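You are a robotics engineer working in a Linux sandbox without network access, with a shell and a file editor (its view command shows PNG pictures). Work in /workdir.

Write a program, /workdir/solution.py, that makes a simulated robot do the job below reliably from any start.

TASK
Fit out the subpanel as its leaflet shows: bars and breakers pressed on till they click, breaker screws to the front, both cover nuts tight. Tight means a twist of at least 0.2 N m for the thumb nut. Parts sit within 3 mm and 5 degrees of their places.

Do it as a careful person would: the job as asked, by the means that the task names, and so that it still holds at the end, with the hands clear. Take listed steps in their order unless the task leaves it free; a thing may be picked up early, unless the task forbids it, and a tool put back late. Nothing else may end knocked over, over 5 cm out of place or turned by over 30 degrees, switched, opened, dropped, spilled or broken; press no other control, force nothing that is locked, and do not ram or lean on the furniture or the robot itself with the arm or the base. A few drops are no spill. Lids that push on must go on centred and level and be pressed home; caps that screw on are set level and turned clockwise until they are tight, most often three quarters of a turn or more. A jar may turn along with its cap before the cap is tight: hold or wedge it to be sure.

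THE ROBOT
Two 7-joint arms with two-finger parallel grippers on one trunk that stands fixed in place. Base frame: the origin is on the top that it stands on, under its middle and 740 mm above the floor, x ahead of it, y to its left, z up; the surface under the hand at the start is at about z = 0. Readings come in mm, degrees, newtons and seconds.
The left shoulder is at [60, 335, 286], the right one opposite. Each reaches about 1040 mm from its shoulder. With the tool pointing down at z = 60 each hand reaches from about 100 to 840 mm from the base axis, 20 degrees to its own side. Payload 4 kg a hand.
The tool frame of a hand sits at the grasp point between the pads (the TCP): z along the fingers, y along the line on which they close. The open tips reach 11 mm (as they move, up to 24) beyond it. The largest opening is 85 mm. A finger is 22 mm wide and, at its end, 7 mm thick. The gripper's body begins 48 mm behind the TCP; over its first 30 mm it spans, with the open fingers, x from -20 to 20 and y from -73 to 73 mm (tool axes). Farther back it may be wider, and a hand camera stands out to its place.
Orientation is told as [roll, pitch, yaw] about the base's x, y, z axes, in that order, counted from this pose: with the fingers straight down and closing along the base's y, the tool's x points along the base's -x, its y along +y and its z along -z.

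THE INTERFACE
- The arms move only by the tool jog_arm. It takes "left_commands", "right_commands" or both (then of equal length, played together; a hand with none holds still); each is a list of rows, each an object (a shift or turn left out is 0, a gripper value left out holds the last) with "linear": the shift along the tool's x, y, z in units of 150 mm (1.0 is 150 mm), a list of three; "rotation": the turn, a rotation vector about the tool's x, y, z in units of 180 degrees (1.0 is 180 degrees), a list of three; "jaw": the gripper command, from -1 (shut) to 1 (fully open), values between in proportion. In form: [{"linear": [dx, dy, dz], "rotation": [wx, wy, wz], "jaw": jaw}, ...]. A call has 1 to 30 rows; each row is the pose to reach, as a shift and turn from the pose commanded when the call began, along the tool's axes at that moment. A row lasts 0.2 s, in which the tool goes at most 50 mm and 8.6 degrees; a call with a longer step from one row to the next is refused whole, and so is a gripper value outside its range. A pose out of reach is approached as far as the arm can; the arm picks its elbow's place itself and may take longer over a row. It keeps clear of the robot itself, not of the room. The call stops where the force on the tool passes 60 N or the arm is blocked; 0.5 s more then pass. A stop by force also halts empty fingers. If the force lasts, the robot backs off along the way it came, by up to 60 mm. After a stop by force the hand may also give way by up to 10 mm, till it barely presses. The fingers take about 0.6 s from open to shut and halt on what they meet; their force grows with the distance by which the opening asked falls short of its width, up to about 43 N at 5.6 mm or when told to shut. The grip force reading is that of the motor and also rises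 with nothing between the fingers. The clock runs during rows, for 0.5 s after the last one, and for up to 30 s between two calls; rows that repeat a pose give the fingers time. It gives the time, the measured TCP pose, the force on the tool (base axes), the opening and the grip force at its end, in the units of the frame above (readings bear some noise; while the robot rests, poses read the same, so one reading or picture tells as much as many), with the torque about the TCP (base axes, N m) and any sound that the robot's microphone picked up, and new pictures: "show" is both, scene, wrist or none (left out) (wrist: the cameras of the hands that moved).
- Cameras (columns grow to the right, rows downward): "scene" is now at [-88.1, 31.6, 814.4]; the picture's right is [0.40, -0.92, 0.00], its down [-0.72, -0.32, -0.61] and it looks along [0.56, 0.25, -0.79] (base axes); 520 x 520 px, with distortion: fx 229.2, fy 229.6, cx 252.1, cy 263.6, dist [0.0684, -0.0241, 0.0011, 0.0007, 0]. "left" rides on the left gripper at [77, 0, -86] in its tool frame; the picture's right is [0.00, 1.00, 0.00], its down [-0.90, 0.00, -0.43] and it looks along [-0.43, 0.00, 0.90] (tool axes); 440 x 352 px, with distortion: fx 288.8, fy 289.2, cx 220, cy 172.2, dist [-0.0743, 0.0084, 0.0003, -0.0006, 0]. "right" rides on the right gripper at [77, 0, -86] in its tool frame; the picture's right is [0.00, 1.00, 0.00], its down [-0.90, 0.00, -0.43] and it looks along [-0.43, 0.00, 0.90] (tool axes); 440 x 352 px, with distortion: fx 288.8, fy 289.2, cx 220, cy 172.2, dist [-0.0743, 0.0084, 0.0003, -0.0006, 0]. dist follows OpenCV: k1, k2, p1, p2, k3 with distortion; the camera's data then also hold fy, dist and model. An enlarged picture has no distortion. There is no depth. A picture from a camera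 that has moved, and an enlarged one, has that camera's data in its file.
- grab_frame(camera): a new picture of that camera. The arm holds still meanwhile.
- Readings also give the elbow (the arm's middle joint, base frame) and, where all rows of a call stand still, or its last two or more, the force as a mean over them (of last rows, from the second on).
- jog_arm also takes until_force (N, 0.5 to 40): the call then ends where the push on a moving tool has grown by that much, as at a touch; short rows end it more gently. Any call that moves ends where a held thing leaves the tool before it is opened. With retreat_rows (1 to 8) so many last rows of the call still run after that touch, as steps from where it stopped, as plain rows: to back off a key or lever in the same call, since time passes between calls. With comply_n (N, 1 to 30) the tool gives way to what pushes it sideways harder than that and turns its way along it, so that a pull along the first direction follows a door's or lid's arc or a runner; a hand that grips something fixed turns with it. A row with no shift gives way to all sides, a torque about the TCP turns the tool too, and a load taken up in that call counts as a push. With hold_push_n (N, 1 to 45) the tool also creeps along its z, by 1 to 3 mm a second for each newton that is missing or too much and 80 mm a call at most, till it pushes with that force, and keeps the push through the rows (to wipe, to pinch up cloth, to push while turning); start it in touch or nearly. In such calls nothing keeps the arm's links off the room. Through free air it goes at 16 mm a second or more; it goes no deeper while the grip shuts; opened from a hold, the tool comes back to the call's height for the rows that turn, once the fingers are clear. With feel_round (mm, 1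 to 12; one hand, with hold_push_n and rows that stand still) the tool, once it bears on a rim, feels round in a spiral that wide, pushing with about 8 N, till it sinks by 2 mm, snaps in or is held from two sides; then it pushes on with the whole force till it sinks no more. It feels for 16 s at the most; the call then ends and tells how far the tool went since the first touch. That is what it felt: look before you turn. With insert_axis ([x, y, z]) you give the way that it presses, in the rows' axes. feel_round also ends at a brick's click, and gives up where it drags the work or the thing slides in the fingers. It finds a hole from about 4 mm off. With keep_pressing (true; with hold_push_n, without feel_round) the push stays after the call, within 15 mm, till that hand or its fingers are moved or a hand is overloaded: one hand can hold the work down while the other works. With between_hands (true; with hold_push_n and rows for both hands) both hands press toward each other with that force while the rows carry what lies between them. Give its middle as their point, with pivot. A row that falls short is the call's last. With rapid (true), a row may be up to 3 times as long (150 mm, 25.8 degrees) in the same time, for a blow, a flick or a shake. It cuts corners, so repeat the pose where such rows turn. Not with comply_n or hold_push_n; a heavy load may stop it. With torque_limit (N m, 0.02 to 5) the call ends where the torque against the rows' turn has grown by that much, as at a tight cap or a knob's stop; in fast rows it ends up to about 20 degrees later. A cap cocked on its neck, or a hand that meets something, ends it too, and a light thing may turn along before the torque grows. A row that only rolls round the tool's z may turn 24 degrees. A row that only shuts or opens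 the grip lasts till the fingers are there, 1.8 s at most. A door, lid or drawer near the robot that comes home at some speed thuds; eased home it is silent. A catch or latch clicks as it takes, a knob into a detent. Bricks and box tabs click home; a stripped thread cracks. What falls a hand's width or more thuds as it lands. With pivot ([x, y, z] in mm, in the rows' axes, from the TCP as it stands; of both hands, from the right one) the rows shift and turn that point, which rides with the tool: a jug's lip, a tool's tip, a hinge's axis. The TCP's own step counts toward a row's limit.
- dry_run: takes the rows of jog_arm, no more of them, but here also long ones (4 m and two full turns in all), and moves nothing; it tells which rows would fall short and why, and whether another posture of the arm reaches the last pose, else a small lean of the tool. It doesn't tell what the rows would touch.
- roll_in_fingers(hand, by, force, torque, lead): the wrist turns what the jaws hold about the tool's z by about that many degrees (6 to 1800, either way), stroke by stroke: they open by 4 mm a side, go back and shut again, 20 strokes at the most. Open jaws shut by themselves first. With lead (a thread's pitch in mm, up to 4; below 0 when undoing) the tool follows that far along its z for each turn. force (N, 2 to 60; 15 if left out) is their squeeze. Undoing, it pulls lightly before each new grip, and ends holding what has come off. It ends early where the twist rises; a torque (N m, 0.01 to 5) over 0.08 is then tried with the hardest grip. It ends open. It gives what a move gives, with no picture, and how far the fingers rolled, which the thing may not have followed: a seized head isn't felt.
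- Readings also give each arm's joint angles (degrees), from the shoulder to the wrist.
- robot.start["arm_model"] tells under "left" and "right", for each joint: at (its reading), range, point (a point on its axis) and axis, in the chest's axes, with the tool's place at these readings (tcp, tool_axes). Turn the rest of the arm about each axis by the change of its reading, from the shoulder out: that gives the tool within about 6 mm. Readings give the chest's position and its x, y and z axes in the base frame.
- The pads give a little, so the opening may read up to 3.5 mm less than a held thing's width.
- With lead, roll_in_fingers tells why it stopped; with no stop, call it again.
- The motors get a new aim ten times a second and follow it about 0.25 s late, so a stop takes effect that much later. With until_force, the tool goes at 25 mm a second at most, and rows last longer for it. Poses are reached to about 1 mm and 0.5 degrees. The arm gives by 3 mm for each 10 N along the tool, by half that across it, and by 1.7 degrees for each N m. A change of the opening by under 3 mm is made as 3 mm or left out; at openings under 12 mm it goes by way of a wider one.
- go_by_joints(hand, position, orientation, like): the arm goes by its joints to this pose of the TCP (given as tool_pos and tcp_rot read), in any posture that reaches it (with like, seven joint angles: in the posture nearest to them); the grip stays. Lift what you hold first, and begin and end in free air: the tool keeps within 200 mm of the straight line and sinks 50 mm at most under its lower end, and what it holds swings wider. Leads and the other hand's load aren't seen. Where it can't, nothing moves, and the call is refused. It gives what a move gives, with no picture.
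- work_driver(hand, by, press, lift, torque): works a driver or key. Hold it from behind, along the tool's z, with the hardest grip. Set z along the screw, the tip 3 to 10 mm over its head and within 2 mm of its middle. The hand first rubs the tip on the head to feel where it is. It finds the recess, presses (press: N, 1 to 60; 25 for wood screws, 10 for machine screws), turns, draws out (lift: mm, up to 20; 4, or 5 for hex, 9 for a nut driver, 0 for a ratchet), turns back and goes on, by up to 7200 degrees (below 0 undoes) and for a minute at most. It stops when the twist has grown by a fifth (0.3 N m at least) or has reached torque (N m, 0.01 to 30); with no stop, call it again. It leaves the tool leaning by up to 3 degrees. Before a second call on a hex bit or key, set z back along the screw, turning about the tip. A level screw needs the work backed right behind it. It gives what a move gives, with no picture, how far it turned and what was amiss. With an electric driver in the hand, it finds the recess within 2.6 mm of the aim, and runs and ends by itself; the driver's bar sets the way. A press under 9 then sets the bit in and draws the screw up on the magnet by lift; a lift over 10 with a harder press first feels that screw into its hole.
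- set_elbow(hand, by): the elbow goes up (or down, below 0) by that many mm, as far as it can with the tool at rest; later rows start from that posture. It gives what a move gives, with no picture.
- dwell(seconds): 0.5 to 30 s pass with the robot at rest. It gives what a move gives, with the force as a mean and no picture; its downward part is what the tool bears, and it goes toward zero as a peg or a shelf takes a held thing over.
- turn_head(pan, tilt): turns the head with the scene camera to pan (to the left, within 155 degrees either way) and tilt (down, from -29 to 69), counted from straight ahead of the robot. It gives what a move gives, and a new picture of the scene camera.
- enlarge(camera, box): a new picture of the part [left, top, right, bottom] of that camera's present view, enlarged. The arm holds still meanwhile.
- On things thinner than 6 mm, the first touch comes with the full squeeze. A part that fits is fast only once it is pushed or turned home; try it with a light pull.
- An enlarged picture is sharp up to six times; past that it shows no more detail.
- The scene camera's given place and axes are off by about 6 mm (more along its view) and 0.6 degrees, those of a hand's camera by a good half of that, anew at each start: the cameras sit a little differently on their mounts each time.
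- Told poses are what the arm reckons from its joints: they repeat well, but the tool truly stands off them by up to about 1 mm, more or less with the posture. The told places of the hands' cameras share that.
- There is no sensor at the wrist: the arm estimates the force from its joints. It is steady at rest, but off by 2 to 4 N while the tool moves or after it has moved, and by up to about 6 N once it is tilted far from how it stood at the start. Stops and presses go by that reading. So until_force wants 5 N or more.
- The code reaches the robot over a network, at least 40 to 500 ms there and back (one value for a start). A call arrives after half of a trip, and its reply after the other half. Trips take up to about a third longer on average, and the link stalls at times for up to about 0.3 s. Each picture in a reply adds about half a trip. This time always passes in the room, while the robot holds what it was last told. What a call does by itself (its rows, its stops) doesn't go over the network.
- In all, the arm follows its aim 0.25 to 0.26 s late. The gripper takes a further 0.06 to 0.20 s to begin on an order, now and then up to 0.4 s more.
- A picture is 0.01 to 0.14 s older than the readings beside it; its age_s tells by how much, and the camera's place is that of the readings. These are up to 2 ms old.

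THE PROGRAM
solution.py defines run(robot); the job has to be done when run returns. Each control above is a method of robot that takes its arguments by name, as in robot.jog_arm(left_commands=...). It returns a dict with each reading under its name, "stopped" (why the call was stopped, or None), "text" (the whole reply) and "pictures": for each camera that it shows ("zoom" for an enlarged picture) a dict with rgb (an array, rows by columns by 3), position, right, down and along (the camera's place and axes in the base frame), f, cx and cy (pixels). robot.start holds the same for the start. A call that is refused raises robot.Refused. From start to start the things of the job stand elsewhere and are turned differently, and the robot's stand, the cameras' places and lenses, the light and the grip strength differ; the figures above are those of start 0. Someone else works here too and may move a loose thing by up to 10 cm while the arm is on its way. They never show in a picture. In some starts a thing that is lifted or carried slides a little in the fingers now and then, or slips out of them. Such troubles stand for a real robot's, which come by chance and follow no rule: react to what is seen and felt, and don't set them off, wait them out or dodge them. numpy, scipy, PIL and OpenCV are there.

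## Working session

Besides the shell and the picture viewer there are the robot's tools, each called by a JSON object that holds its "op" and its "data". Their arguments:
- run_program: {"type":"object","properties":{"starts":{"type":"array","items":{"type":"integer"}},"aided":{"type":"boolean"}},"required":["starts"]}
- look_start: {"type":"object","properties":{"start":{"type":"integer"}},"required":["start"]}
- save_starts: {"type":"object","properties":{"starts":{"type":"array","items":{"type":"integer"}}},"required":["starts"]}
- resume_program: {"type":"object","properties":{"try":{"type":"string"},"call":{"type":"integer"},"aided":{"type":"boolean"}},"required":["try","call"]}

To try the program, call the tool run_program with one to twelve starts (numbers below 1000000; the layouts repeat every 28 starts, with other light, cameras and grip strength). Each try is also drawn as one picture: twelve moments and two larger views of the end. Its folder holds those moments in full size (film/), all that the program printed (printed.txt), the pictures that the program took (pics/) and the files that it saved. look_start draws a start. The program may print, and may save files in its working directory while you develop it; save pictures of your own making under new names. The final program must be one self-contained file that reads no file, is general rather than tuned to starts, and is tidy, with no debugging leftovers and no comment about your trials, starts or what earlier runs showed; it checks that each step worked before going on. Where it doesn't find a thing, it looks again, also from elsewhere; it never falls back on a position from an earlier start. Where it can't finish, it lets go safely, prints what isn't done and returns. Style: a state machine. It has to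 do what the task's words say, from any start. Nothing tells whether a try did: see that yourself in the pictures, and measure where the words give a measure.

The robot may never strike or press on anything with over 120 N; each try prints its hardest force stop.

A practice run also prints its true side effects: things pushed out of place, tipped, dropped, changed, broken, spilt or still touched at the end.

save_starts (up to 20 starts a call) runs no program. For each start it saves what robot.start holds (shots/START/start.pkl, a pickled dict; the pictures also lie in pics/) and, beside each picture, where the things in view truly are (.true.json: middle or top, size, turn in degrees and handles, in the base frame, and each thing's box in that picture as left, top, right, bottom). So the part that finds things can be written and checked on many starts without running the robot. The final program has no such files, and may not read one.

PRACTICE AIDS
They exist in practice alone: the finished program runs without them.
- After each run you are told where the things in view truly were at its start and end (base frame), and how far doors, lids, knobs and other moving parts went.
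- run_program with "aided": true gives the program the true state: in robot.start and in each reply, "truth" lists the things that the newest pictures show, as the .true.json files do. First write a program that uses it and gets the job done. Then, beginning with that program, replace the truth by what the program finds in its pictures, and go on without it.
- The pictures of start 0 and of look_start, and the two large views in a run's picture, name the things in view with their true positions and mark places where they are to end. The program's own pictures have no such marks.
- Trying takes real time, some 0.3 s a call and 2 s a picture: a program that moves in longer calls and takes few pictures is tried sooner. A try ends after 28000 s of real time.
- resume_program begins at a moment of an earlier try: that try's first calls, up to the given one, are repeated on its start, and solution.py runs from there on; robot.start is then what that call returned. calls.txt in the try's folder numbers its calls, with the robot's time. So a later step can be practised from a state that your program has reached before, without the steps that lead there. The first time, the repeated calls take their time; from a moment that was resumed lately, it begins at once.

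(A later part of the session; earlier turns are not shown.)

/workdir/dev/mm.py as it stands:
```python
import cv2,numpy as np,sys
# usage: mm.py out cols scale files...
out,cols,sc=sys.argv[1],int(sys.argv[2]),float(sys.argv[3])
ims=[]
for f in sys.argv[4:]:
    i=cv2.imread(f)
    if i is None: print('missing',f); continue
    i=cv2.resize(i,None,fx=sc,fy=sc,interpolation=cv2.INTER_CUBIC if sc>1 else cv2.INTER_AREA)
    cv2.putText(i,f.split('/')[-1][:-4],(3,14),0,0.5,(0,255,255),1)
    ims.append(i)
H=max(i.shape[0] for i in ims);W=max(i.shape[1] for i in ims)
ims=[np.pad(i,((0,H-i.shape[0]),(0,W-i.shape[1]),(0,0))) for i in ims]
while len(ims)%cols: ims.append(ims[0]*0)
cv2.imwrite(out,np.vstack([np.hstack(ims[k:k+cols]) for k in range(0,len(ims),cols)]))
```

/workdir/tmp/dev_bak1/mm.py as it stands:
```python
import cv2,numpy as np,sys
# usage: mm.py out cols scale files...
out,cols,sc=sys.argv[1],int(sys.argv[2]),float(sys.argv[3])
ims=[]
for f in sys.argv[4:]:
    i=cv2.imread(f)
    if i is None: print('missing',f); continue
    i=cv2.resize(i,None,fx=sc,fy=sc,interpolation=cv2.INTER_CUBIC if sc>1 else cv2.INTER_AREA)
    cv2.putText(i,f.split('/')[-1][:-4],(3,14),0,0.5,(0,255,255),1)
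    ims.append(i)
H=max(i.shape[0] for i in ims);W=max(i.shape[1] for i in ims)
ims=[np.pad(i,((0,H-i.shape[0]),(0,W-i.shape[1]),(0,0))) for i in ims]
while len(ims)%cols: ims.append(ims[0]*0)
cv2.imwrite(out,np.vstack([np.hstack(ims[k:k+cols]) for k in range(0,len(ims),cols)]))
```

```bash
cd /workdir; for s in 0 1 2 7 9; do echo == $s; grep -B7 -A9 "left the tool.*now the measured one [^ ]*$" runs/020_start$s/log.txt | grep -v "TROUBLE\|look \|dwel\|^recover\|^search" | sed 's/ e=\[[^]]*\]//; s/ j=\[[^]]*\]//; s/(left hand).*left the tool.*measured one/LEFT/' | cut -c1-190 | head -28; done
```

```text
== 0
   500 t=895 jog_2 p=[220.5 226.1 118.8] s=88 l=[25. -1.] F=[ 2.5 -0.7 -0.5] w=35.6 g=0.0  
   501 t=900 jog_18T p=[220.3 226.2  38.7] s=88 l=[25. -1.] F=[ 2.6 -0.8  2.3] w=35.6 g=0.2  
     measure cover score 0.94 sight 0.43 moved [-0.4 -0.2  0.1][ 0. -0. -0.]
   503 t=902 jog_2 p=[220.4 226.   38.8] s=88 l=[25. -1.] F=[ 2.6 -1.   2.9] w=21.4 g=42.6  
carry [cover #18] t=902 effort=2
   504 t=903 jog_3 p=[220.4 226.1  38.9] s=88 l=[25. -1.] F=[ 2.6 -0.3  0.7] w=21.4 g=42.4  
   505 t=904 jog_6 p=[221.  225.2 100.2] s=88 l=[25. -1.] F=[1.8 0.8 1.1] w=0.0 g=34.9 stopped in row 4 LEFT 
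   506 t=906 jog_2 p=[220.7 225.6 120. ] s=88 l=[25. -1.] F=[ 1.9  0.6 -0.2] w=0.0 g=34.4  
   507 t=910 jog_16 p=[363.5 258.9 293.7] s=0 l=[ 0. -0.] F=[ 1.5 -0.2 -2.2] w=85.1 g=0.0  
     take_in v102_search 2.0s fallen=True new ['cover [246. 231.   0.] 88 up1.0 s0.91'] gone [] missing {}
choose [cover #18] t=911 effort=5
--
   1008 t=1774 jog_3 p=[697.6 258.3  99.4] s=-0 l=[ 0. -0.] F=[-5.5 -1.1 15.1] w=25.1 g=42.8  
   1009 t=1775 jog_2 p=[697.6 258.3  99.3] s=-0 l=[ 0. -0.] F=[ 1.2 -2.   1.1] w=25.1 g=42.6  
   1010 t=1776 jog_2 p=[697.8 257.3 101.3] s=-0 l=[ 0. -0.] F=[-0.8 -1.1 -0.3] w=25.1 g=42.7  
   1011 t=1777 jog_2 p=[698.1 258.2 120. ] s=-0 l=[ 0. -0.] F=[ 3.1 -1.1  0.2] w=25.1 g=43.3  
set_down [nut #19] t=1777 effort=35
   1012 t=1780 jog_8 p=[529.8 421.6 119.9] s=0 l=[ 0. -0.] F=[2.  0.2 0.1] w=0.0 g=30.5 stopped in row 8 LEFT 
   1013 t=1782 jog_6 p=[449.3 318.5 229.3] s=0 l=[  0. -25.] F=[ 1.8  0.  -0.1] w=84.8 g=0.0  
     take_in v167_search 0.2s fallen=True new [] gone [] missing {'nut': 1}
   1016 t=1786 jog_5 p=[498.3 384.3 139. ] s=0 l=[ -0. -25.] F=[ 0.7 -1.2  0.8] w=84.8 g=0.0  
== 1
   168 t=310 jog_2 p=[775.3 111.8 118.6] s=8 l=[  2. -15.] F=[-0.1 -1.   0.5] w=58.3 g=0.1  
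   169 t=313 jog_12T p=[775.2 112.1  67.3] s=8 l=[  2. -15.] F=[-1.7 -1.1  0.1] w=58.3 g=0.0  
     measure main score 0.72 sight 0.88 moved [ 0.2  0.  -0.3][0.1 0.  0.1]
   171 t=315 jog_2 p=[775.3 112.1  67.2] s=8 l=[  2. -15.] F=[-1.8 -0.9  0.1] w=44.1 g=47.5  
carry [main #6] t=315 effort=2
   172 t=317 jog_3 p=[775.3 112.4  68.4] s=8 l=[  2. -15.] F=[-1.7 -1.1 -2.2] w=44.1 g=47.5  
   173 t=318 jog_6 p=[775.6 111.7 153. ] s=8 l=[  2. -15.] F=[-1.2 -1.6  1.7] w=18.0 g=2.4 stopped in row 5 LEFT 
   174 t=320 jog_6 p=[769.8 250.  239.7] s=0 l=[  0. -25.] F=[-1.7 -0.9  0.2] w=85.3 g=0.0  
     take_in v040_search 6.2s fallen=True new ['main [774. 108.  -0.] 2 up1.0 s0.66'] gone [] missing {}
choose [main #6] t=321 effort=5
     plan fit main [773.9 108.   -0. ] yaw 2 w 44/58 spin 2 lean [  0.6 -14.9] to [663.8 192. ]
== 2
   459 t=746 jog_2 p=[724.8 365.  117.4] s=0 l=[-0. -0.] F=[ 3.3  0.2 -2.1] w=58.5 g=0.0  
   460 t=749 jog_12T p=[724.5 365.6  64.8] s=0 l=[-0.  0.] F=[ 3.3 -0.2 -1.2] w=58.5 g=0.0  
     measure blue score 0.83 sight 0.93 moved [ 0.1 -0.1  0.2][-0.  0.  0.]
   462 t=751 jog_2 p=[724.6 365.5  65.2] s=-0 l=[-0.  0.] F=[ 3.3  0.1 -1.1] w=44.0 g=47.0  
carry [blue #15] t=751 effort=4
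   463 t=752 jog_3 p=[724.3 365.5  67.1] s=-0 l=[-0.  0.] F=[ 2.7 -0.1 -2.2] w=44.0 g=47.4  
   464 t=754 jog_6 p=[724.9 365.8 153.8] s=-0 l=[-0. -0.] F=[ 3.6 -0.4 -1.8] w=10.0 g=3.1 stopped in row 5 LEFT 
   465 t=755 set_ p=[725.1 365.8 154.1] s=-0 l=[-0. -0.] F=[ 2.9 -0.8 -1.8] w=0.0 g=31.1  
   466 t=757 jog_5 p=[629.5 298.4 229.3] s=0 l=[ -0. -25.] F=[ 3.  -1.  -0.1] w=84.7 g=0.1  
     take_in v090_search 5.0s fallen=True new [] gone [] missing {'blue': 1}
   469 t=766 jog_13 p=[677.9 338.8 194.2] s=39 l=[  0. -11.] F=[ 2.   1.7 -0.7] w=84.7 g=0.0  left hand out of reach, approached as far as the arm can: row 7 (row 7: joint 7 at its end (1 is
== 7
   118 t=240 jog_2 p=[484.8 358.6 117.1] s=7 l=[ 0. -0.] F=[-1.2  1.6 -0.3] w=23.1 g=0.1  
   119 t=245 jog_20T p=[484.5 358.9  27.4] s=7 l=[0. 0.] F=[ 1.  -0.4 -0.1] w=23.1 g=0.1  
     measure neutral bar score 0.55 sight 1.00 moved [0.4 0.3 0.3][-0.1 -0.   0.1]
   121 t=247 jog_2 p=[484.5 358.9  27.3] s=7 l=[0. 0.] F=[ 0.9 -0.4 -0.1] w=15.1 g=42.8  
carry [neutral bar #4] t=247 effort=2
   122 t=249 jog_3 p=[484.3 358.9  29.4] s=7 l=[0. 0.] F=[ 1.5  1.2 -2.8] w=14.8 g=42.4  
   123 t=251 jog_6 p=[484.3 358.4 119.6] s=7 l=[ 0. -0.] F=[-0.6 -0.3 -3.3] w=0.0 g=31.5 stopped in row 6 LEFT 
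   124 t=252 set_ p=[484.5 358.6 119.8] s=7 l=[ 0. -0.] F=[-0.8 -0.2 -2. ] w=0.0 g=31.5  
   125 t=254 jog_5 p=[450.4 320.5 229.7] s=-0 l=[ -0. -25.] F=[-2.1 -0.4 -2.3] w=84.8 g=0.0  
     take_in v028_search 7.9s fallen=True new ['neutral bar [488. 354.   8.] -160 up-0.0 s0.81'] gone [] missing {}
choose [neutral bar #4] t=256 effort=5
== 9
   150 t=299 jog_2 p=[601.6 367.6 117. ] s=-0 l=[-0.  0.] F=[-1.1 -1.1  1. ] w=29.7 g=0.1  
   151 t=304 jog_20T p=[601.4 367.8  26.4] s=0 l=[-0.  0.] F=[ 1.1 -0.7  2.5] w=29.7 g=0.0  
     measure ground bar score 0.92 sight 1.00 moved [-0.2  0.2  0.8][-0.1  0.2  0. ]
   153 t=305 jog_2 p=[601.4 367.8  26.7] s=-0 l=[-0.  0.] F=[ 0.5 -0.6  2.4] w=14.7 g=37.1  
carry [ground bar #5] t=305 effort=4
   154 t=307 jog_3 p=[601.5 367.8  29.5] s=-0 l=[-0.  0.] F=[-0.6 -0.4  1.1] w=14.7 g=36.8  
   155 t=308 jog_6 p=[601.4 367.7  96.4] s=0 l=[-0.  0.] F=[0.6 0.5 1.3] w=0.0 g=29.8 stopped in row 4 LEFT 
   156 t=310 jog_3 p=[601.1 367.5 117.3] s=-0 l=[-0.  0.] F=[-0.1 -0.9  1. ] w=0.0 g=29.6  
   157 t=312 jog_5 p=[629.6 299.9 229.4] s=-0 l=[  0. -25.] F=[-0.3 -1.9  0. ] w=85.1 g=0.0  
     take_in v036_search 2.7s fallen=True new ['ground bar [604. 370.  -0.] 177 up1.0 s0.74'] gone [] missing {}
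choose [ground bar #5] t=313 effort=7
--
   505 t=900 jog_2 p=[916.8 149.8 118.8] s=-1 l=[ -0. -40.] F=[ 0.3 -1.4  0.3] w=58.0 g=0.1  
   506 t=903 jog_12T p=[916.7 150.4  66.6] s=-1 l=[ -0. -40.] F=[ 0.7 -1.8  2.3] w=58.0 g=0.0  
     measure blue score 0.90 sight 0.79 moved [ 0.1  0.5 -0.2][-0. -0. -0.]
   508 t=905 jog_2 p=[916.8 150.3  67.1] s=-1 l=[ -0. -40.] F=[ 1.2 -2.4  2.1] w=43.9 g=36.1  
carry [blue #14] t=905 effort=2
   509 t=906 jog_3 p=[916.9 150.6  68.8] s=-1 l=[ -0. -40.] F=[-0.2 -2.5  1.1] w=43.9 g=37.2  
   510 t=908 jog_6 p=[916.6 150.1 131.7] s=-1 l=[ -0. -40.] F=[ 0.  -2.3  2.2] w=0.0 g=24.5 stopped in row 4 LEFT 
   511 t=909 set_ p=[916.7 150.1 132.1] s=-1 l=[ -0. -40.] F=[-0.3 -2.6  2. ] w=0.0 g=25.2  
   512 t=911 jog_6 p=[868.7 260.2 223.4] s=-0 l=[ -0. -40.] F=[ 0.2 -1.1  0.8] w=85.1 g=0.2  
     take_in v091_search 3.4s fallen=True new ['blue [927. 145.   0.] -3 up1.0 s0.78'] gone [] missing {}
choose [blue #14] t=913 effort=5
```

View /workdir/runs/020_start7/film.png

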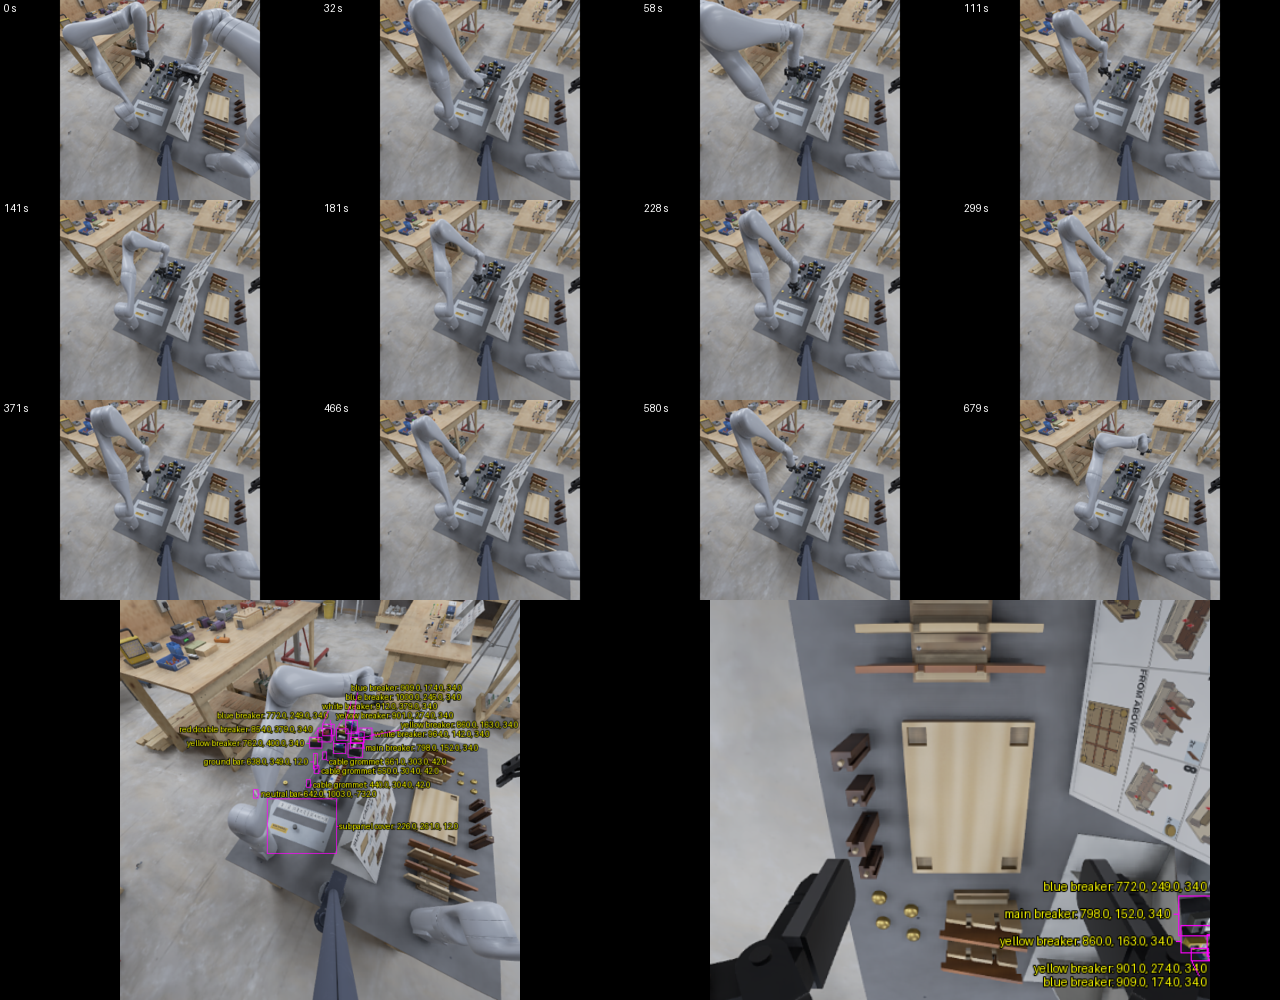

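```bash
cd /workdir; cat > dev/lg.sh <<'E'
#!/bin/bash
# lg.sh run firstcall nlines [width]: log excerpt from a call number on
f=/workdir/runs/$1/log.txt; n=$(awk -v c=$2 '$1+0>=c && $2 ~ /^t=/ {print NR; exit}' $f)
sed -n "$n,$((n+$3))p" $f | grep -v "dwel\|^   look" | sed 's/ e=\[[^]]*\]//; s/ j=\[[^]]*\]//; s/stops so far.*//; s/  */ /g; s/\[ /[/g' | cut -c1-${4:-170}
E
chmod +x dev/lg.sh; dev/lg.sh 020_start7 127 48; echo; dev/lg.sh 020_start2 469 22 200
```

```text
 128 t=268 jog_16 p=[484.1 364.6 117.1] s=90 l=[0. 0.] F=[-0.3 0.2 -0.2] w=84.8 g=0.1 
 confirm neutral bar [488.1 354.1] -> neutral bar score 0.67 sight 1.00 moved [0.4 -0.1 0. ][0.1 -0.1 -0. ] True 
 take_in v029_inspect 1.9s fallen=False new [] gone [] missing {}
choose [neutral bar #4] t=268 effort=6
 plan drag neutral bar [487.7 354. 7.7] yaw -160 w 0/0 spin 90 lean [-0. 0.] to [487.7 362. ]
drag [neutral bar #4] t=268 effort=7
 130 t=273 jog_2 p=[484.1 364.6 117.2] s=90 l=[0. 0.] F=[-0.3 0.1 -0.3] w=0.0 g=34.4 
 131 t=278 jog_22T p=[483.8 364.7 38.8] s=90 l=[0. 0.] F=[-0.1 0.1 -0.1] w=0.0 g=34.1 TOUCH 
 132 t=279 jog_2 p=[484. 364.8 38.7] s=90 l=[0. -0.] F=[-0.9 -0.6 4. ] w=0.0 g=33.1 
 133 t=281 jog_5 p=[485.3 370.8 38.8] s=90 l=[-0. -0.] F=[0.6 -2.1 4.2] w=0.0 g=33.2 
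choose [neutral bar #4] t=281 effort=7
 plan drag neutral bar [487.7 362. 7.6] yaw -160 w 0/0 spin 90 lean [-0. 0.] to [487.7 370. ]
inspect [neutral bar #4] t=281 effort=8
 134 t=283 jog_6 p=[484.3 372.7 117.2] s=90 l=[0. -0.] F=[-2. -1.1 -1.5] w=0.0 g=34.9 
 135 t=285 set_ p=[484.6 372.7 117.2] s=90 l=[0. -0.] F=[-0.8 1.2 -2.3] w=0.0 g=34.7 
 136 t=286 jog_2 p=[484.4 372.6 116.9] s=90 l=[0. -0.] F=[-0.9 1.2 -2.3] w=84.8 g=0.0 
 confirm neutral bar [487.7 362. ] -> neutral bar score 0.67 sight 1.00 moved [0.1 -0.1 -1.1][0.1 0. -0. ] True 
 take_in v030_inspect 2.0s fallen=False new [] gone [] missing {}
choose [neutral bar #4] t=286 effort=8
 plan drag neutral bar [488. 360.9 7.5] yaw -160 w 0/0 spin 90 lean [0. -0.] to [488. 368.9]
drag [neutral bar #4] t=286 effort=9
 138 t=290 jog_2 p=[484.6 371.5 117.1] s=90 l=[0. 0.] F=[0.2 1.7 -1.2] w=0.0 g=34.1 
 139 t=296 jog_22T p=[484.4 371. 38.8] s=90 l=[0. 0.] F=[-1.1 0. 3.3] w=0.0 g=34.7 TOUCH 
 140 t=297 jog_2 p=[484.6 371.2 38.8] s=90 l=[0. -0.] F=[-0.8 0.5 4.3] w=0.0 g=33.0 
 141 t=298 jog_5 p=[485.6 378.5 38.8] s=90 l=[-0. -0.] F=[-0.4 -3.2 6.1] w=0.0 g=32.9 
choose [neutral bar #4] t=298 effort=9
 plan drag neutral bar [488. 368.9 7.5] yaw -160 w 0/0 spin 90 lean [0. -0.] to [488.1 376.9]
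inspect [neutral bar #4] t=298 effort=10
 142 t=301 jog_6 p=[484.2 378.8 117.1] s=90 l=[0. -0.] F=[-0.2 -0.3 -2.2] w=0.0 g=34.6 
 143 t=302 set_ p=[484.5 378.7 117.4] s=90 l=[0. -0.] F=[-0.6 0.9 -2. ] w=0.0 g=34.2 
 144 t=304 jog_2 p=[484.1 379.5 117. ] s=90 l=[0. 0.] F=[-1. 0.4 -1.8] w=84.8 g=0.0 
 confirm neutral bar [488. 368.9] -> neutral bar score 0.71 sight 1.00 moved [-0.1 -0.1 -0.7][0.1 0.2 -0. ] True 
 take_in v031_inspect 1.2s fallen=False new [] gone [] missing {}
choose [neutral bar #4] t=304 effort=10
 plan drag neutral bar [488.4 368.3 7.4] yaw -160 w 0/0 spin 90 lean [0. -0.] to [488.4 376.3]
drag [neutral bar #4] t=304 effort=11
 146 t=308 jog_2 p=[484.2 379.1 117.1] s=90 l=[0. 0.] F=[-1.4 0.4 -1.7] w=0.0 g=34.2 
 147 t=313 jog_22T p=[484.5 379.2 38.8] s=90 l=[0. 0.] F=[-2.1 -0.5 -0.6] w=0.0 g=34.6 TOUCH 
 148 t=314 jog_2 p=[484.7 379.2 38.8] s=90 l=[0. -0.] F=[-2.9 -0.8 4.1] w=0.0 g=33.6 
 149 t=316 jog_5 p=[485.8 385.7 39. ] s=90 l=[-0. -0.] F=[-1.1 -4.3 4.9] w=0.0 g=33.1 
choose [neutral bar #4] t=316 effort=11
 plan drag neutral bar [488.4 376.3 7.4] yaw -160 w 0/0 spin 90 lean [0. -0.] to [488.4 384.3]
inspect [neutral bar #4] t=316 effort=12
 150 t=318 jog_6 p=[484.5 387.1 117.1] s=90 l=[0. -0.] F=[0.1 0.9 -1.6] w=0.0 g=34.4 
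 151 t=320 set_ p=[484.7 387. 117.2] s=90 l=[0. -0.] F=[-0.8 -0.1 0.2] w=0.0 g=34.4 
 152 t=321 jog_2 p=[484.6 387. 117. ] s=90 l=[0. 0.] F=[-0.8 -0.1 0.2] w=85.2 g=0.0 

 469 t=766 jog_13 p=[677.9 338.8 194.2] s=39 l=[0. -11.] F=[2. 1.7 -0.7] w=84.7 g=0.0 left hand out of reach, approached as far as the arm can: row 7 (row 7: joint 7 at its end (1 is at the shoulder);
 470 t=766 jog_7 p=[677.9 339.1 194. ] s=39 l=[0. -11.] F=[2.2 0.6 -0.5] w=84.7 g=0.0 left hand out of reach, approached as far as the arm can: row 1 (row 1: joint 7 at its end (1 is at the shoulder);
 TROUBLE the arm fell short of its aim
recover [blue #15] t=766 effort=10
search [blue #15] t=766 effort=10
 471 t=767 set_ p=[677.9 339.1 194.1] s=39 l=[0. -11.] F=[2.1 0.7 -0.5] w=84.7 g=0.0 
 472 t=769 jog_8 p=[630.2 298.5 230. ] s=0 l=[-0. -25.] F=[4.5 -0.6 -0.9] w=84.7 g=0.1 
 take_in v091_search 4.8s fallen=True new ['blue [734. 342. 9.] -157 up-0.0 s0.62'] gone [] missing {}
choose [blue #15] t=770 effort=10
 plan set down blue [733.6 341.9 9.3] yaw -157 w 44/58 spin -23 lean [-25.4 -59.8] to [603.2 366.7]
inspect [blue #15] t=770 effort=11
 475 t=780 set_ p=[630.4 298.4 229.9] s=0 l=[-0. -25.] F=[2.8 -0.9 -0.6] w=84.7 g=0.0 
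 476 t=783 jog_10 p=[670.4 368.4 113.9] s=-23 l=[-25. -60.] F=[1.2 -4.8 1. ] w=84.7 g=0.0 
 confirm blue [733.6 341.9] -> blue score 0.79 sight 1.00 moved [-0.2 1.2 0.3][0.3 -0.1 0. ] True 
 take_in v092_inspect 0.4s fallen=False new [] gone [] missing {}
choose [blue #15] t=783 effort=11
 plan set down blue [733.9 343.2 9. ] yaw 130 w 44/58 spin -23 lean [-25.1 -60. ] to [585.2 366.8]
grasp [blue #15] t=783 effort=12
 478 t=785 set_ p=[670.4 368. 113.7] s=-23 l=[-25. -60.] F=[1.4 -4.7 1. ] w=84.7 g=0.1 
 479 t=786 jog_2 p=[670.8 369.5 113.6] s=-22 l=[-25. -60.] F=[1.6 -3.9 0.6] w=58.1 g=0.1 
```

```bash
cd /workdir; for s in 4 0 8; do echo == $s; n=$(grep -n "^choose \[nut #19" runs/020_start$s/log.txt | head -1 | cut -d: -f1); c=$(sed -n "$n,\$p" runs/020_start$s/log.txt | awk '$2 ~ /^t=/ {print $1; exit}'); dev/lg.sh 020_start$s $((c+3)) 52 175 | grep -v "^choose\|^grasp\|^carry\|^inspect\|take_in"; done
```

```text
== 4
 506 t=837 jog_2 p=[417. 412. 116.4] s=-1 l=[-0. -0.] F=[1.6 0.3 -0.1] w=39.0 g=0.0 
 507 t=842 jog_20T p=[417.2 412. 26.4] s=-1 l=[-0. -0.] F=[1.2 -1.1 0.9] w=39.0 g=0.0 
 measure nut score 0.97 sight 1.00 moved [-0.2 0.1 0. ][0. -0. 0.]
 509 t=844 jog_2 p=[417.3 411.9 26.6] s=-1 l=[-0. -0.] F=[1.4 -1.4 1.2] w=25.9 g=43.7 
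 510 t=845 jog_3 p=[417.2 411.9 28.3] s=-1 l=[-0. -0.] F=[0.4 -0.6 -0.4] w=25.9 g=43.4 
 511 t=846 jog_6 p=[417.1 412.2 119.6] s=-1 l=[-0. -0.] F=[1.7 -0.4 -2.5] w=25.9 g=44.0 
 512 t=849 jog_11 p=[697. 260.2 120.2] s=0 l=[0. -0.] F=[-0.2 -1.5 0. ] w=25.9 g=43.5 
 held nut change [-1.1 -0.3 -1.4][0. -0. 0.] supports [0.5, 0.49, 0.19, 0.17]
align [nut #19] t=849 effort=2
 514 t=851 jog_2 p=[697.5 261.1 120.9] s=0 l=[0. -0.] F=[0.2 0.2 -0.8] w=25.9 g=44.2 
 515 t=852 jog_5T p=[698. 261. 102.6] s=0 l=[0. -0.] F=[0.1 -0.6 1.1] w=25.9 g=43.8 
 held nut change [-0.4 -0. 0.1][0. -0. 0.] supports [0.51, 0.52, 0.13, 0.13]
 box support 0.63 change [-0.4 -0.4 0. ][-0. 0. 0.]
 517 t=854 jog_2T p=[698.4 259.8 100.7] s=0 l=[0. -0.] F=[-0.3 -0.8 0.2] w=25.9 g=43.5 
 518 t=854 jog_2T p=[697.1 260.5 100.6] s=0 l=[0. -0.] F=[1.4 -0.1 0.8] w=25.9 g=44.0 
 519 t=856 jog_2T p=[698.1 260.8 102. ] s=0 l=[0. -0.] F=[0.9 -1. 0. ] w=25.9 g=44.0 
 520 t=856 jog_2T p=[697.6 260.7 99.4] s=0 l=[0. -0.] F=[0.5 -0.9 -0.3] w=25.9 g=43.7 
insert [nut #19] t=856 effort=2
 start [-0. 0.5 12.9][0.2 -0.1 0.2]
 521 t=858 jog_4T p=[696.8 260. 93.4] s=0 l=[0. -0.] F=[0.2 0.6 -0.1] w=25.9 g=43.7 TOUCH 
 522 t=859 jog_3 p=[696.6 260.2 90.2] s=0 l=[-0. -0.] F=[-0.9 -0.1 -0.1] w=25.9 g=44.1 
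 523 t=861 jog_3 p=[696.6 260.2 90.2] s=0 l=[-0. -0.] F=[-5.4 0.9 6. ] w=25.9 g=43.9 
 end [-1.1 -0.1 3.7][-0. -0. 0.1]
tighten [nut #19] t=861 effort=2
 524 t=862 jog_2 p=[696.6 260.2 90.2] s=0 l=[-0. -0.] F=[0.6 -0.2 -0.4] w=25.9 g=44.0 
 525 t=863 jog_2 p=[696.6 260.2 90.2] s=0 l=[-0. -0.] F=[1.5 -0.4 -0.1] w=37.8 g=0.2 
 526 t=864 jog_2T p=[696. 261.1 93.4] s=-0 l=[-0. -0.] F=[-0.6 -1.3 0. ] w=37.8 g=0.0 
 527 t=926 roll p=[694.7 259.8 91.2] s=180 l=[1. 0.] F=[-0.3 -1.2 0.4] w=38.4 g=0.1 fingers rolled: 900.0 | strokes: 6
 528 t=998 roll p=[695.7 259.9 90.3] s=179 l=[0. -0.] F=[-1.3 -0.7 -0.5] w=38.1 g=0.1 fingers rolled: 900.0 | strokes: 6
 529 t=1047 roll p=[695.8 260.1 89.6] s=-24 l=[0. 1.] F=[-1.5 -1.3 1.3] w=38.4 g=0.1 the twist at the wrist rose to the torque asked for fingers rolled: 372.0 | strokes: 5
 530 t=1048 jog_3 p=[695.8 260.1 117.9] s=-24 l=[0. 1.] F=[1.7 0.2 -0.2] w=38.4 g=0.0 
 531 t=1049 jog_2 p=[695.7 260.3 117.5] s=-7 l=[-0. 1.] F=[-0.1 -2.3 0.9] w=38.4 g=0.1 
verify [nut #19] t=1049 effort=2
 532 t=1050 jog_2 p=[695.8 260.3 117.6] s=-7 l=[-0. 1.] F=[-0.1 -2.1 0.9] w=85.1 g=0.0 
 measure nut score 0.90 sight 1.00 moved [0.3 -0.4 -0.7][-0.6 0. 0. ]
 measure nut score 0.89 sight 1.00 moved [0.4 -0.4 -5.4][-0.6 0.1 -0. ]
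 plan fit nut [467.2 423. -0.3] yaw 5 w 26/40 spin 5 lean [0. -0.1] to [402.2 260.1]
 534 t=1053 jog_10 p=[466.5 423.1 116.9] s=5 l=[-0. -0.] F=[-0.9 0.4 0.6] w=85.1 g=0.1 
 confirm nut [467.2 423. ] -> nut score 0.85 sight 1.00 moved [-0.2 0. 0. ][0. 0. 0.2] True 
 plan fit nut [467. 423. -0.2] yaw 5 w 26/40 spin 5 lean [0. -0.1] to [402.2 260.1]
 536 t=1055 jog_2 p=[466.9 422.9 116.8] s=5 l=[-0. -0.] F=[-0.7 0.4 0.6] w=40.0 g=0.1 
 537 t=1060 jog_20T p=[466.6 422.7 26.7] s=5 l=[-0. -0.] F=[-0.1 -0.2 2.6] w=40.0 g=0.1 
== 0
 535 t=960 jog_20T p=[376. 345.2 25. ] s=-32 l=[-0. -0.] F=[2.5 0.6 0.8] w=39.6 g=0.1 
 measure nut score 0.92 sight 1.00 moved [-0.3 0.2 -0.1][-0. -0. 0.]
 537 t=962 jog_2 p=[376.2 345.3 25.2] s=-32 l=[-0. -0.] F=[3. 0. 1.] w=25.1 g=43.2 
 538 t=963 jog_3 p=[376.3 345.4 27. ] s=-32 l=[-0. -0.] F=[1.4 -1.4 0.1] w=25.1 g=42.6 
 539 t=965 jog_6 p=[376. 344.8 117.4] s=-32 l=[-0. -0.] F=[1.7 -1. -0.9] w=25.1 g=42.9 
 540 t=968 jog_11 p=[695.6 258.3 118.5] s=-0 l=[0. -1.] F=[-0.5 -0.6 0.1] w=24.8 g=42.6 
 held nut change [-1.9 0.7 -0.4][0. -0. 0.] supports [0.51, 0.51, 0.11, 0.11]
align [nut #19] t=968 effort=2
 542 t=970 jog_2 p=[698. 259.3 118.3] s=-0 l=[-0. -0.] F=[2. -1.3 -0.6] w=24.8 g=43.1 
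 543 t=971 jog_5T p=[698.2 259.3 100.4] s=-0 l=[-0. -0.] F=[2.6 -0.6 0. ] w=24.8 g=43.2 
 held nut change [0. -0.2 -0.2][0. -0. 0.] supports [0.56, 0.58, 0.3, 0.1]
 box support 0.68 change [-2.5 2.2 0.1][-0. 0. -0.]
 545 t=973 jog_3T p=[696. 260.8 98.7] s=-0 l=[-0. -0.] F=[2.5 1.6 -1.6] w=24.8 g=43.1 
 546 t=974 jog_2T p=[695.6 261.7 98.4] s=-0 l=[-0. -0.] F=[1.5 -1. -1. ] w=24.8 g=42.9 
insert [nut #19] t=974 effort=2
 start [0.2 0.3 14. ][-0. 0. 0.]
 547 t=976 jog_4T p=[695.9 259.6 87.1] s=-0 l=[-0. -0.] F=[2. -4.5 1.8] w=24.8 g=42.1 
 end [-0.6 -1.6 2.7][-0. 0. -0.1]
tighten [nut #19] t=976 effort=2
 548 t=977 jog_2 p=[695.9 259.6 87.1] s=-0 l=[-0. -0.] F=[0.9 -2.6 2.7] w=24.8 g=42.8 
 549 t=978 jog_2 p=[695.9 259.6 87.1] s=-0 l=[-0. -0.] F=[0.7 -2.2 2.6] w=38.0 g=0.0 
 550 t=980 jog_2T p=[693.4 260.2 93.8] s=-0 l=[-0. -0.] F=[2.1 0.7 -1. ] w=38.0 g=0.1 
 551 t=1043 roll p=[696.9 259.8 92.8] s=170 l=[-1. 0.] F=[-0.3 -0.7 0.5] w=38.0 g=0.1 fingers rolled: 910.0 | strokes: 6
 552 t=1114 roll p=[696.9 259.5 91.3] s=179 l=[0. 1.] F=[0.8 1.2 0.7] w=38.0 g=0.0 fingers rolled: 890.0 | strokes: 6
 553 t=1163 roll p=[697.3 259.6 91.1] s=-16 l=[-0. 1.] F=[2. -0.7 1. ] w=38.3 g=0.0 the twist at the wrist rose to the torque asked for fingers rolled: 372.0 | strokes: 5
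 554 t=1165 jog_3 p=[697. 259.4 118. ] s=-16 l=[-0. 1.] F=[1.3 0. -1.2] w=38.3 g=0.0 
 555 t=1166 jog_1 p=[696.8 259.9 118. ] s=-6 l=[-0. 1.] F=[-0.9 -1.5 1.1] w=38.3 g=0.1 
verify [nut #19] t=1166 effort=2
 556 t=1167 jog_2 p=[697.1 259.6 117.5] s=-6 l=[-0. 1.] F=[1.6 -1.6 2.3] w=85.1 g=0.1 
 measure nut score 0.85 sight 1.00 moved [-0.2 -1.5 -3. ][1.1 -0.6 -0. ]
 measure nut score 0.42 sight 1.00 moved [-0.5 -0.7 -1. ][0.6 -0.4 0. ]
 TROUBLE the nut isn't in its seat
recover [nut #19] t=1167 effort=5
search [nut #19] t=1167 effort=5
 plan fit nut [462.2 406. -0.2] yaw -1 w 26/40 spin -1 lean [0. -0.1] to [696.1 258.4]
 558 t=1170 jog_9 p=[461.5 405.7 118.8] s=-1 l=[-0. -0.] F=[2.2 -0.9 1.8] w=85.1 g=0.0 
 confirm nut [462.2 406. ] -> nut score 0.85 sight 1.00 moved [-0.1 -0.3 -0.1][0. -0. 0.3] True 
 plan fit nut [462.1 405.8 -0.2] yaw -1 w 26/40 spin -1 lean [0. -0.1] to [696.1 258.4]
 560 t=1172 jog_2 p=[461.8 405.5 118.3] s=-0 l=[-0. -0.] F=[1. 1. 1.1] w=39.6 g=0.0 
 561 t=1177 jog_20T p=[461.7 405.2 25.6] s=-0 l=[-0. -0.] F=[3. 0.1 0.7] w=39.6 g=0.0 
 measure nut score 0.90 sight 1.00 moved [-0.6 -0.1 -0.1][0. -0. 0.3]
== 8
 503 t=862 jog_20T p=[406.4 432.6 26.3] s=27 l=[0. -0.] F=[0.9 -0.2 -0.2] w=40.0 g=0.1 
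 measure nut score 0.90 sight 1.00 moved [-0.9 0.6 0.1][0. 0. -0.]
 505 t=864 jog_2 p=[406.6 432.3 26.2] s=27 l=[-0. -0.] F=[0.5 -0.8 -1.3] w=25.5 g=41.2 
 506 t=866 jog_3 p=[406.8 432.1 27.9] s=27 l=[-0. -0.] F=[1.9 -0.3 -1.9] w=25.5 g=41.8 
 507 t=868 jog_6 p=[407.1 432.1 119.5] s=27 l=[0. -0.] F=[-0.3 0.8 -2.4] w=25.5 g=42.0 
 508 t=870 jog_11 p=[696.4 259.3 119.8] s=0 l=[0. -0.] F=[1. -0.8 -1.5] w=25.5 g=42.2 
 held nut change [0.2 -0.6 0.3][-0. -0. -0.] supports [0.56, 0.56, 0.04, 0.12]
align [nut #19] t=870 effort=2
 510 t=872 set_ p=[696.6 259.2 119.9] s=0 l=[0. -0.] F=[0.5 -0.4 -1.6] w=25.5 g=42.3 
 511 t=873 jog_2 p=[696.5 259.3 119.7] s=0 l=[0. -0.] F=[0.5 -0.4 -1.6] w=25.5 g=41.8 
 512 t=875 jog_5T p=[696.7 260.3 103.4] s=0 l=[0. -0.] F=[0.1 0.1 0.4] w=25.5 g=41.3 
 held nut change [0.4 0.2 0.5][-0. -0. -0.] supports [0.53, 0.49, 0.42, 0.1]
 box support 0.19 change [-0.8 0.1 0. ][-0. 0. -0.]
 514 t=876 jog_2T p=[696.2 260.3 100.9] s=0 l=[0. -0.] F=[0.3 -0.6 -0.1] w=25.5 g=41.8 
insert [nut #19] t=876 effort=2
 start [-0.4 -0.1 14.4][0.1 -0.1 0.1]
 515 t=878 jog_4T p=[696.4 260.5 94.9] s=0 l=[0. 0.] F=[0.3 0.6 -0.9] w=25.5 g=41.7 TOUCH 
 516 t=879 jog_4 p=[696.6 260.5 95. ] s=0 l=[0. -0.] F=[-2.1 1. 4.5] w=25.5 g=41.4 
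 517 t=881 jog_3 p=[696.8 260.2 94.4] s=0 l=[0. 0.] F=[-4.1 1.8 6.9] w=25.3 g=41.9 
 518 t=882 jog_2 p=[696.9 260.2 94.1] s=0 l=[0. -0.] F=[-4.2 2.3 8.6] w=25.3 g=42.0 
 end [0.2 0.3 7.6][0.2 -0. 0.1]
tighten [nut #19] t=882 effort=2
 519 t=883 jog_2 p=[696.9 260.2 94.2] s=0 l=[0. 0.] F=[-0.3 2.4 -0.5] w=25.3 g=41.3 
 520 t=884 jog_2 p=[697. 260.1 94.2] s=0 l=[0. 0.] F=[1.1 0.1 -1.7] w=38.1 g=0.2 
 521 t=885 jog_2T p=[697.9 259.2 95.2] s=-0 l=[0. -0.] F=[1.4 -0.1 -2.2] w=38.1 g=0.0 heard: thud
 522 t=886 jog_2T p=[696.6 259.8 96.4] s=-0 l=[0. -0.] F=[0.3 -0.1 -2.2] w=38.1 g=0.0 heard: thud, thud, thud
 523 t=889 roll p=[696.6 259.8 96.2] s=-0 l=[0. -0.] F=[0.3 -0.2 -2.2] w=0.0 g=32.8 the jaws are shut, and hold nothing fingers rolled: 0.0 | strokes: 0
 524 t=890 jog_3 p=[695.9 260.1 116.9] s=-0 l=[0. -0.] F=[0.2 -0.5 -1.4] w=0.0 g=32.5 
 525 t=891 jog_1 p=[696.3 260. 117. ] s=-14 l=[0. -0.] F=[0.2 0. -2.1] w=0.0 g=32.5 
 TROUBLE the nut didn't come tight
recover [nut #19] t=891 effort=5
search [nut #19] t=891 effort=5
 526 t=892 set_ p=[696.2 259.9 117.1] s=-14 l=[0. -0.] F=[1. -0.5 -1.4] w=0.0 g=32.6 
 527 t=895 jog_9 p=[449.5 320.3 229.2] s=1 l=[0. -25.] F=[1. -2.3 -3.6] w=85.1 g=0.1 
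 confirm nut [480.5 400. ] -> nut score 0.87 sight 1.00 moved [-0.3 3.6 -0. ][0. -0. -0.1] True 
 530 t=898 jog_5 p=[393. 384.2 142.6] s=0 l=[-0. -15.] F=[0.4 -0.8 -1.4] w=85.1 g=0.1 
 533 t=902 jog_7 p=[363.2 259.1 293.4] s=-0 l=[-0. -0.] F=[0.7 0.6 -1.2] w=85.1 g=0.2 
 confirm nut [481.1 401.9] -> nut score 0.87 sight 0.66 moved [1.3 -2.7 -0. ][0. -0. -0.] True 
 536 t=907 jog_10 p=[413.7 370.4 166.6] s=70 l=[0. -0.] F=[1. -0.5 -0.4] w=85.1 g=0.1 
```

```bash
cd /workdir; ls runs/020_start0/ | grep "v1[01].*jpg" | tr '\n' ' '; ls runs/020_start8/ | grep "v10.*jpg" | tr '\n' ' '; python dev/mm.py tmp/m.png 3 0.66 runs/020_start0/v109_*.jpg runs/020_start0/v110_*.jpg runs/020_start0/v111_*.jpg runs/020_start0/v112_*.jpg runs/020_start8/v105_*.jpg runs/020_start8/v106_*.jpg; for s in 0 4 8 9; do echo; echo -n "$s: "; grep -A0 "box support" runs/020_start$s/log.txt | sed -n '5,30p' | sed 's/.*support //; s/ change \[ */:/; s/\]\[.*//; s/  */,/g' | tr '\n' ' '; done
```

```text
v100_inspect.jpg v101_grasp.jpg v102_search.jpg v103_inspect.jpg v104_grasp.jpg v105_carry.jpg v106_align.jpg v107_verify.jpg v108_inspect.jpg v109_grasp.jpg v110_carry.jpg v111_align.jpg v112_verify.jpg v113_inspect.jpg v114_grasp.jpg v115_carry.jpg v116_align.jpg v117_align.jpg v118_align.jpg v119_align.jpg v100_align.jpg v101_align.jpg v102_verify.jpg v103_inspect.jpg v104_grasp.jpg v105_carry.jpg v106_align.jpg v107_search.jpg v108_search.jpg v109_search.jpg 
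0: -- 0.95:-0.3,0.1,-0.3 -- 0.94:-0.6,-0.7,-0.3 -- 0.95:-0.3,-0.6,-0.3 -- 0.97:-0.4,-0.1,0.2 -- 0.99:-0.2,-0.6,-0.3 -- 0.79:-0.1,0.,-0.1 -- 0.94:0.2,0.3,-0.2 -- 0.95:0.1,0.,-0.4 -- 1.00:-0.1,-0.2,-0.6 -- 1.00:-0.1,-0.1,-0.6 -- 0.87:-0.2,-0.,-0.2 -- 0.78:-0.1,-0.2,0.1 -- 0.90:0.3,-0.2,-0.2 
4: -- 0.97:0.4,-0.7,-0.2 -- 0.97:0.6,-0.2,-0., -- 0.96:0.3,0.3,-0.2 -- 0.98:0.1,-0.6,0.1 -- 0.98:0.1,0.1,-0.2 -- 0.85:-0.2,-0.5,0., -- 0.98:-0.5,-0.2,-0.1 -- 0.87:-0.3,-0.1,-0., -- 1.00:-0.4,0.2,-0.3 -- 1.00:-0.8,0.2,-0.2 -- 0.86:-0.5,0.4,-0.1 -- 0.84:0.,0.3,-0.1 -- 0.99:-0.2,0.7,-0.3 
8: -- 0.93:-0.6,0.3,0.3 -- 0.70:-0.4,-0.2,0.2 -- 0.68:0.5,-2.5,0.1 -- 0.98:0.5,-0.4,0.6 -- 0.99:0.1,-0.3,-0.8 -- 0.93:0.7,1.6,-0.3 -- 0.93:0.8,1.6,-0.1 -- 0.86:0.9,0.7,-0., -- 0.99:0.9,1.6,-0.2 -- 1.00:0.8,1.8,-0.3 -- 0.85:1.,-0.6,-0.4 -- 0.77:1.,-0.8,-0.5 -- 0.94:1.2,1.5,-0.5 
9: -- 1.00:-0.,-0.3,0.1 -- 0.99:0.1,-0.2,0.1 -- 0.97:0.3,-0.1,-0., -- 0.97:0.1,-0.2,0.2 -- 0.99:0.3,0.1,0., -- 0.85:-0.,0.3,-0.2 -- 0.83:-0.1,0.2,0.1 -- 0.85:-0.2,0.,-0.1 -- 0.85:-0.2,0.2,0., -- 0.91:-0.,0.2,0.1 -- 0.81:-0.,0.,0.1 -- 0.99:0.2,0.1,-0.2 -- 1.00:-0.,0.3,0.1 
```

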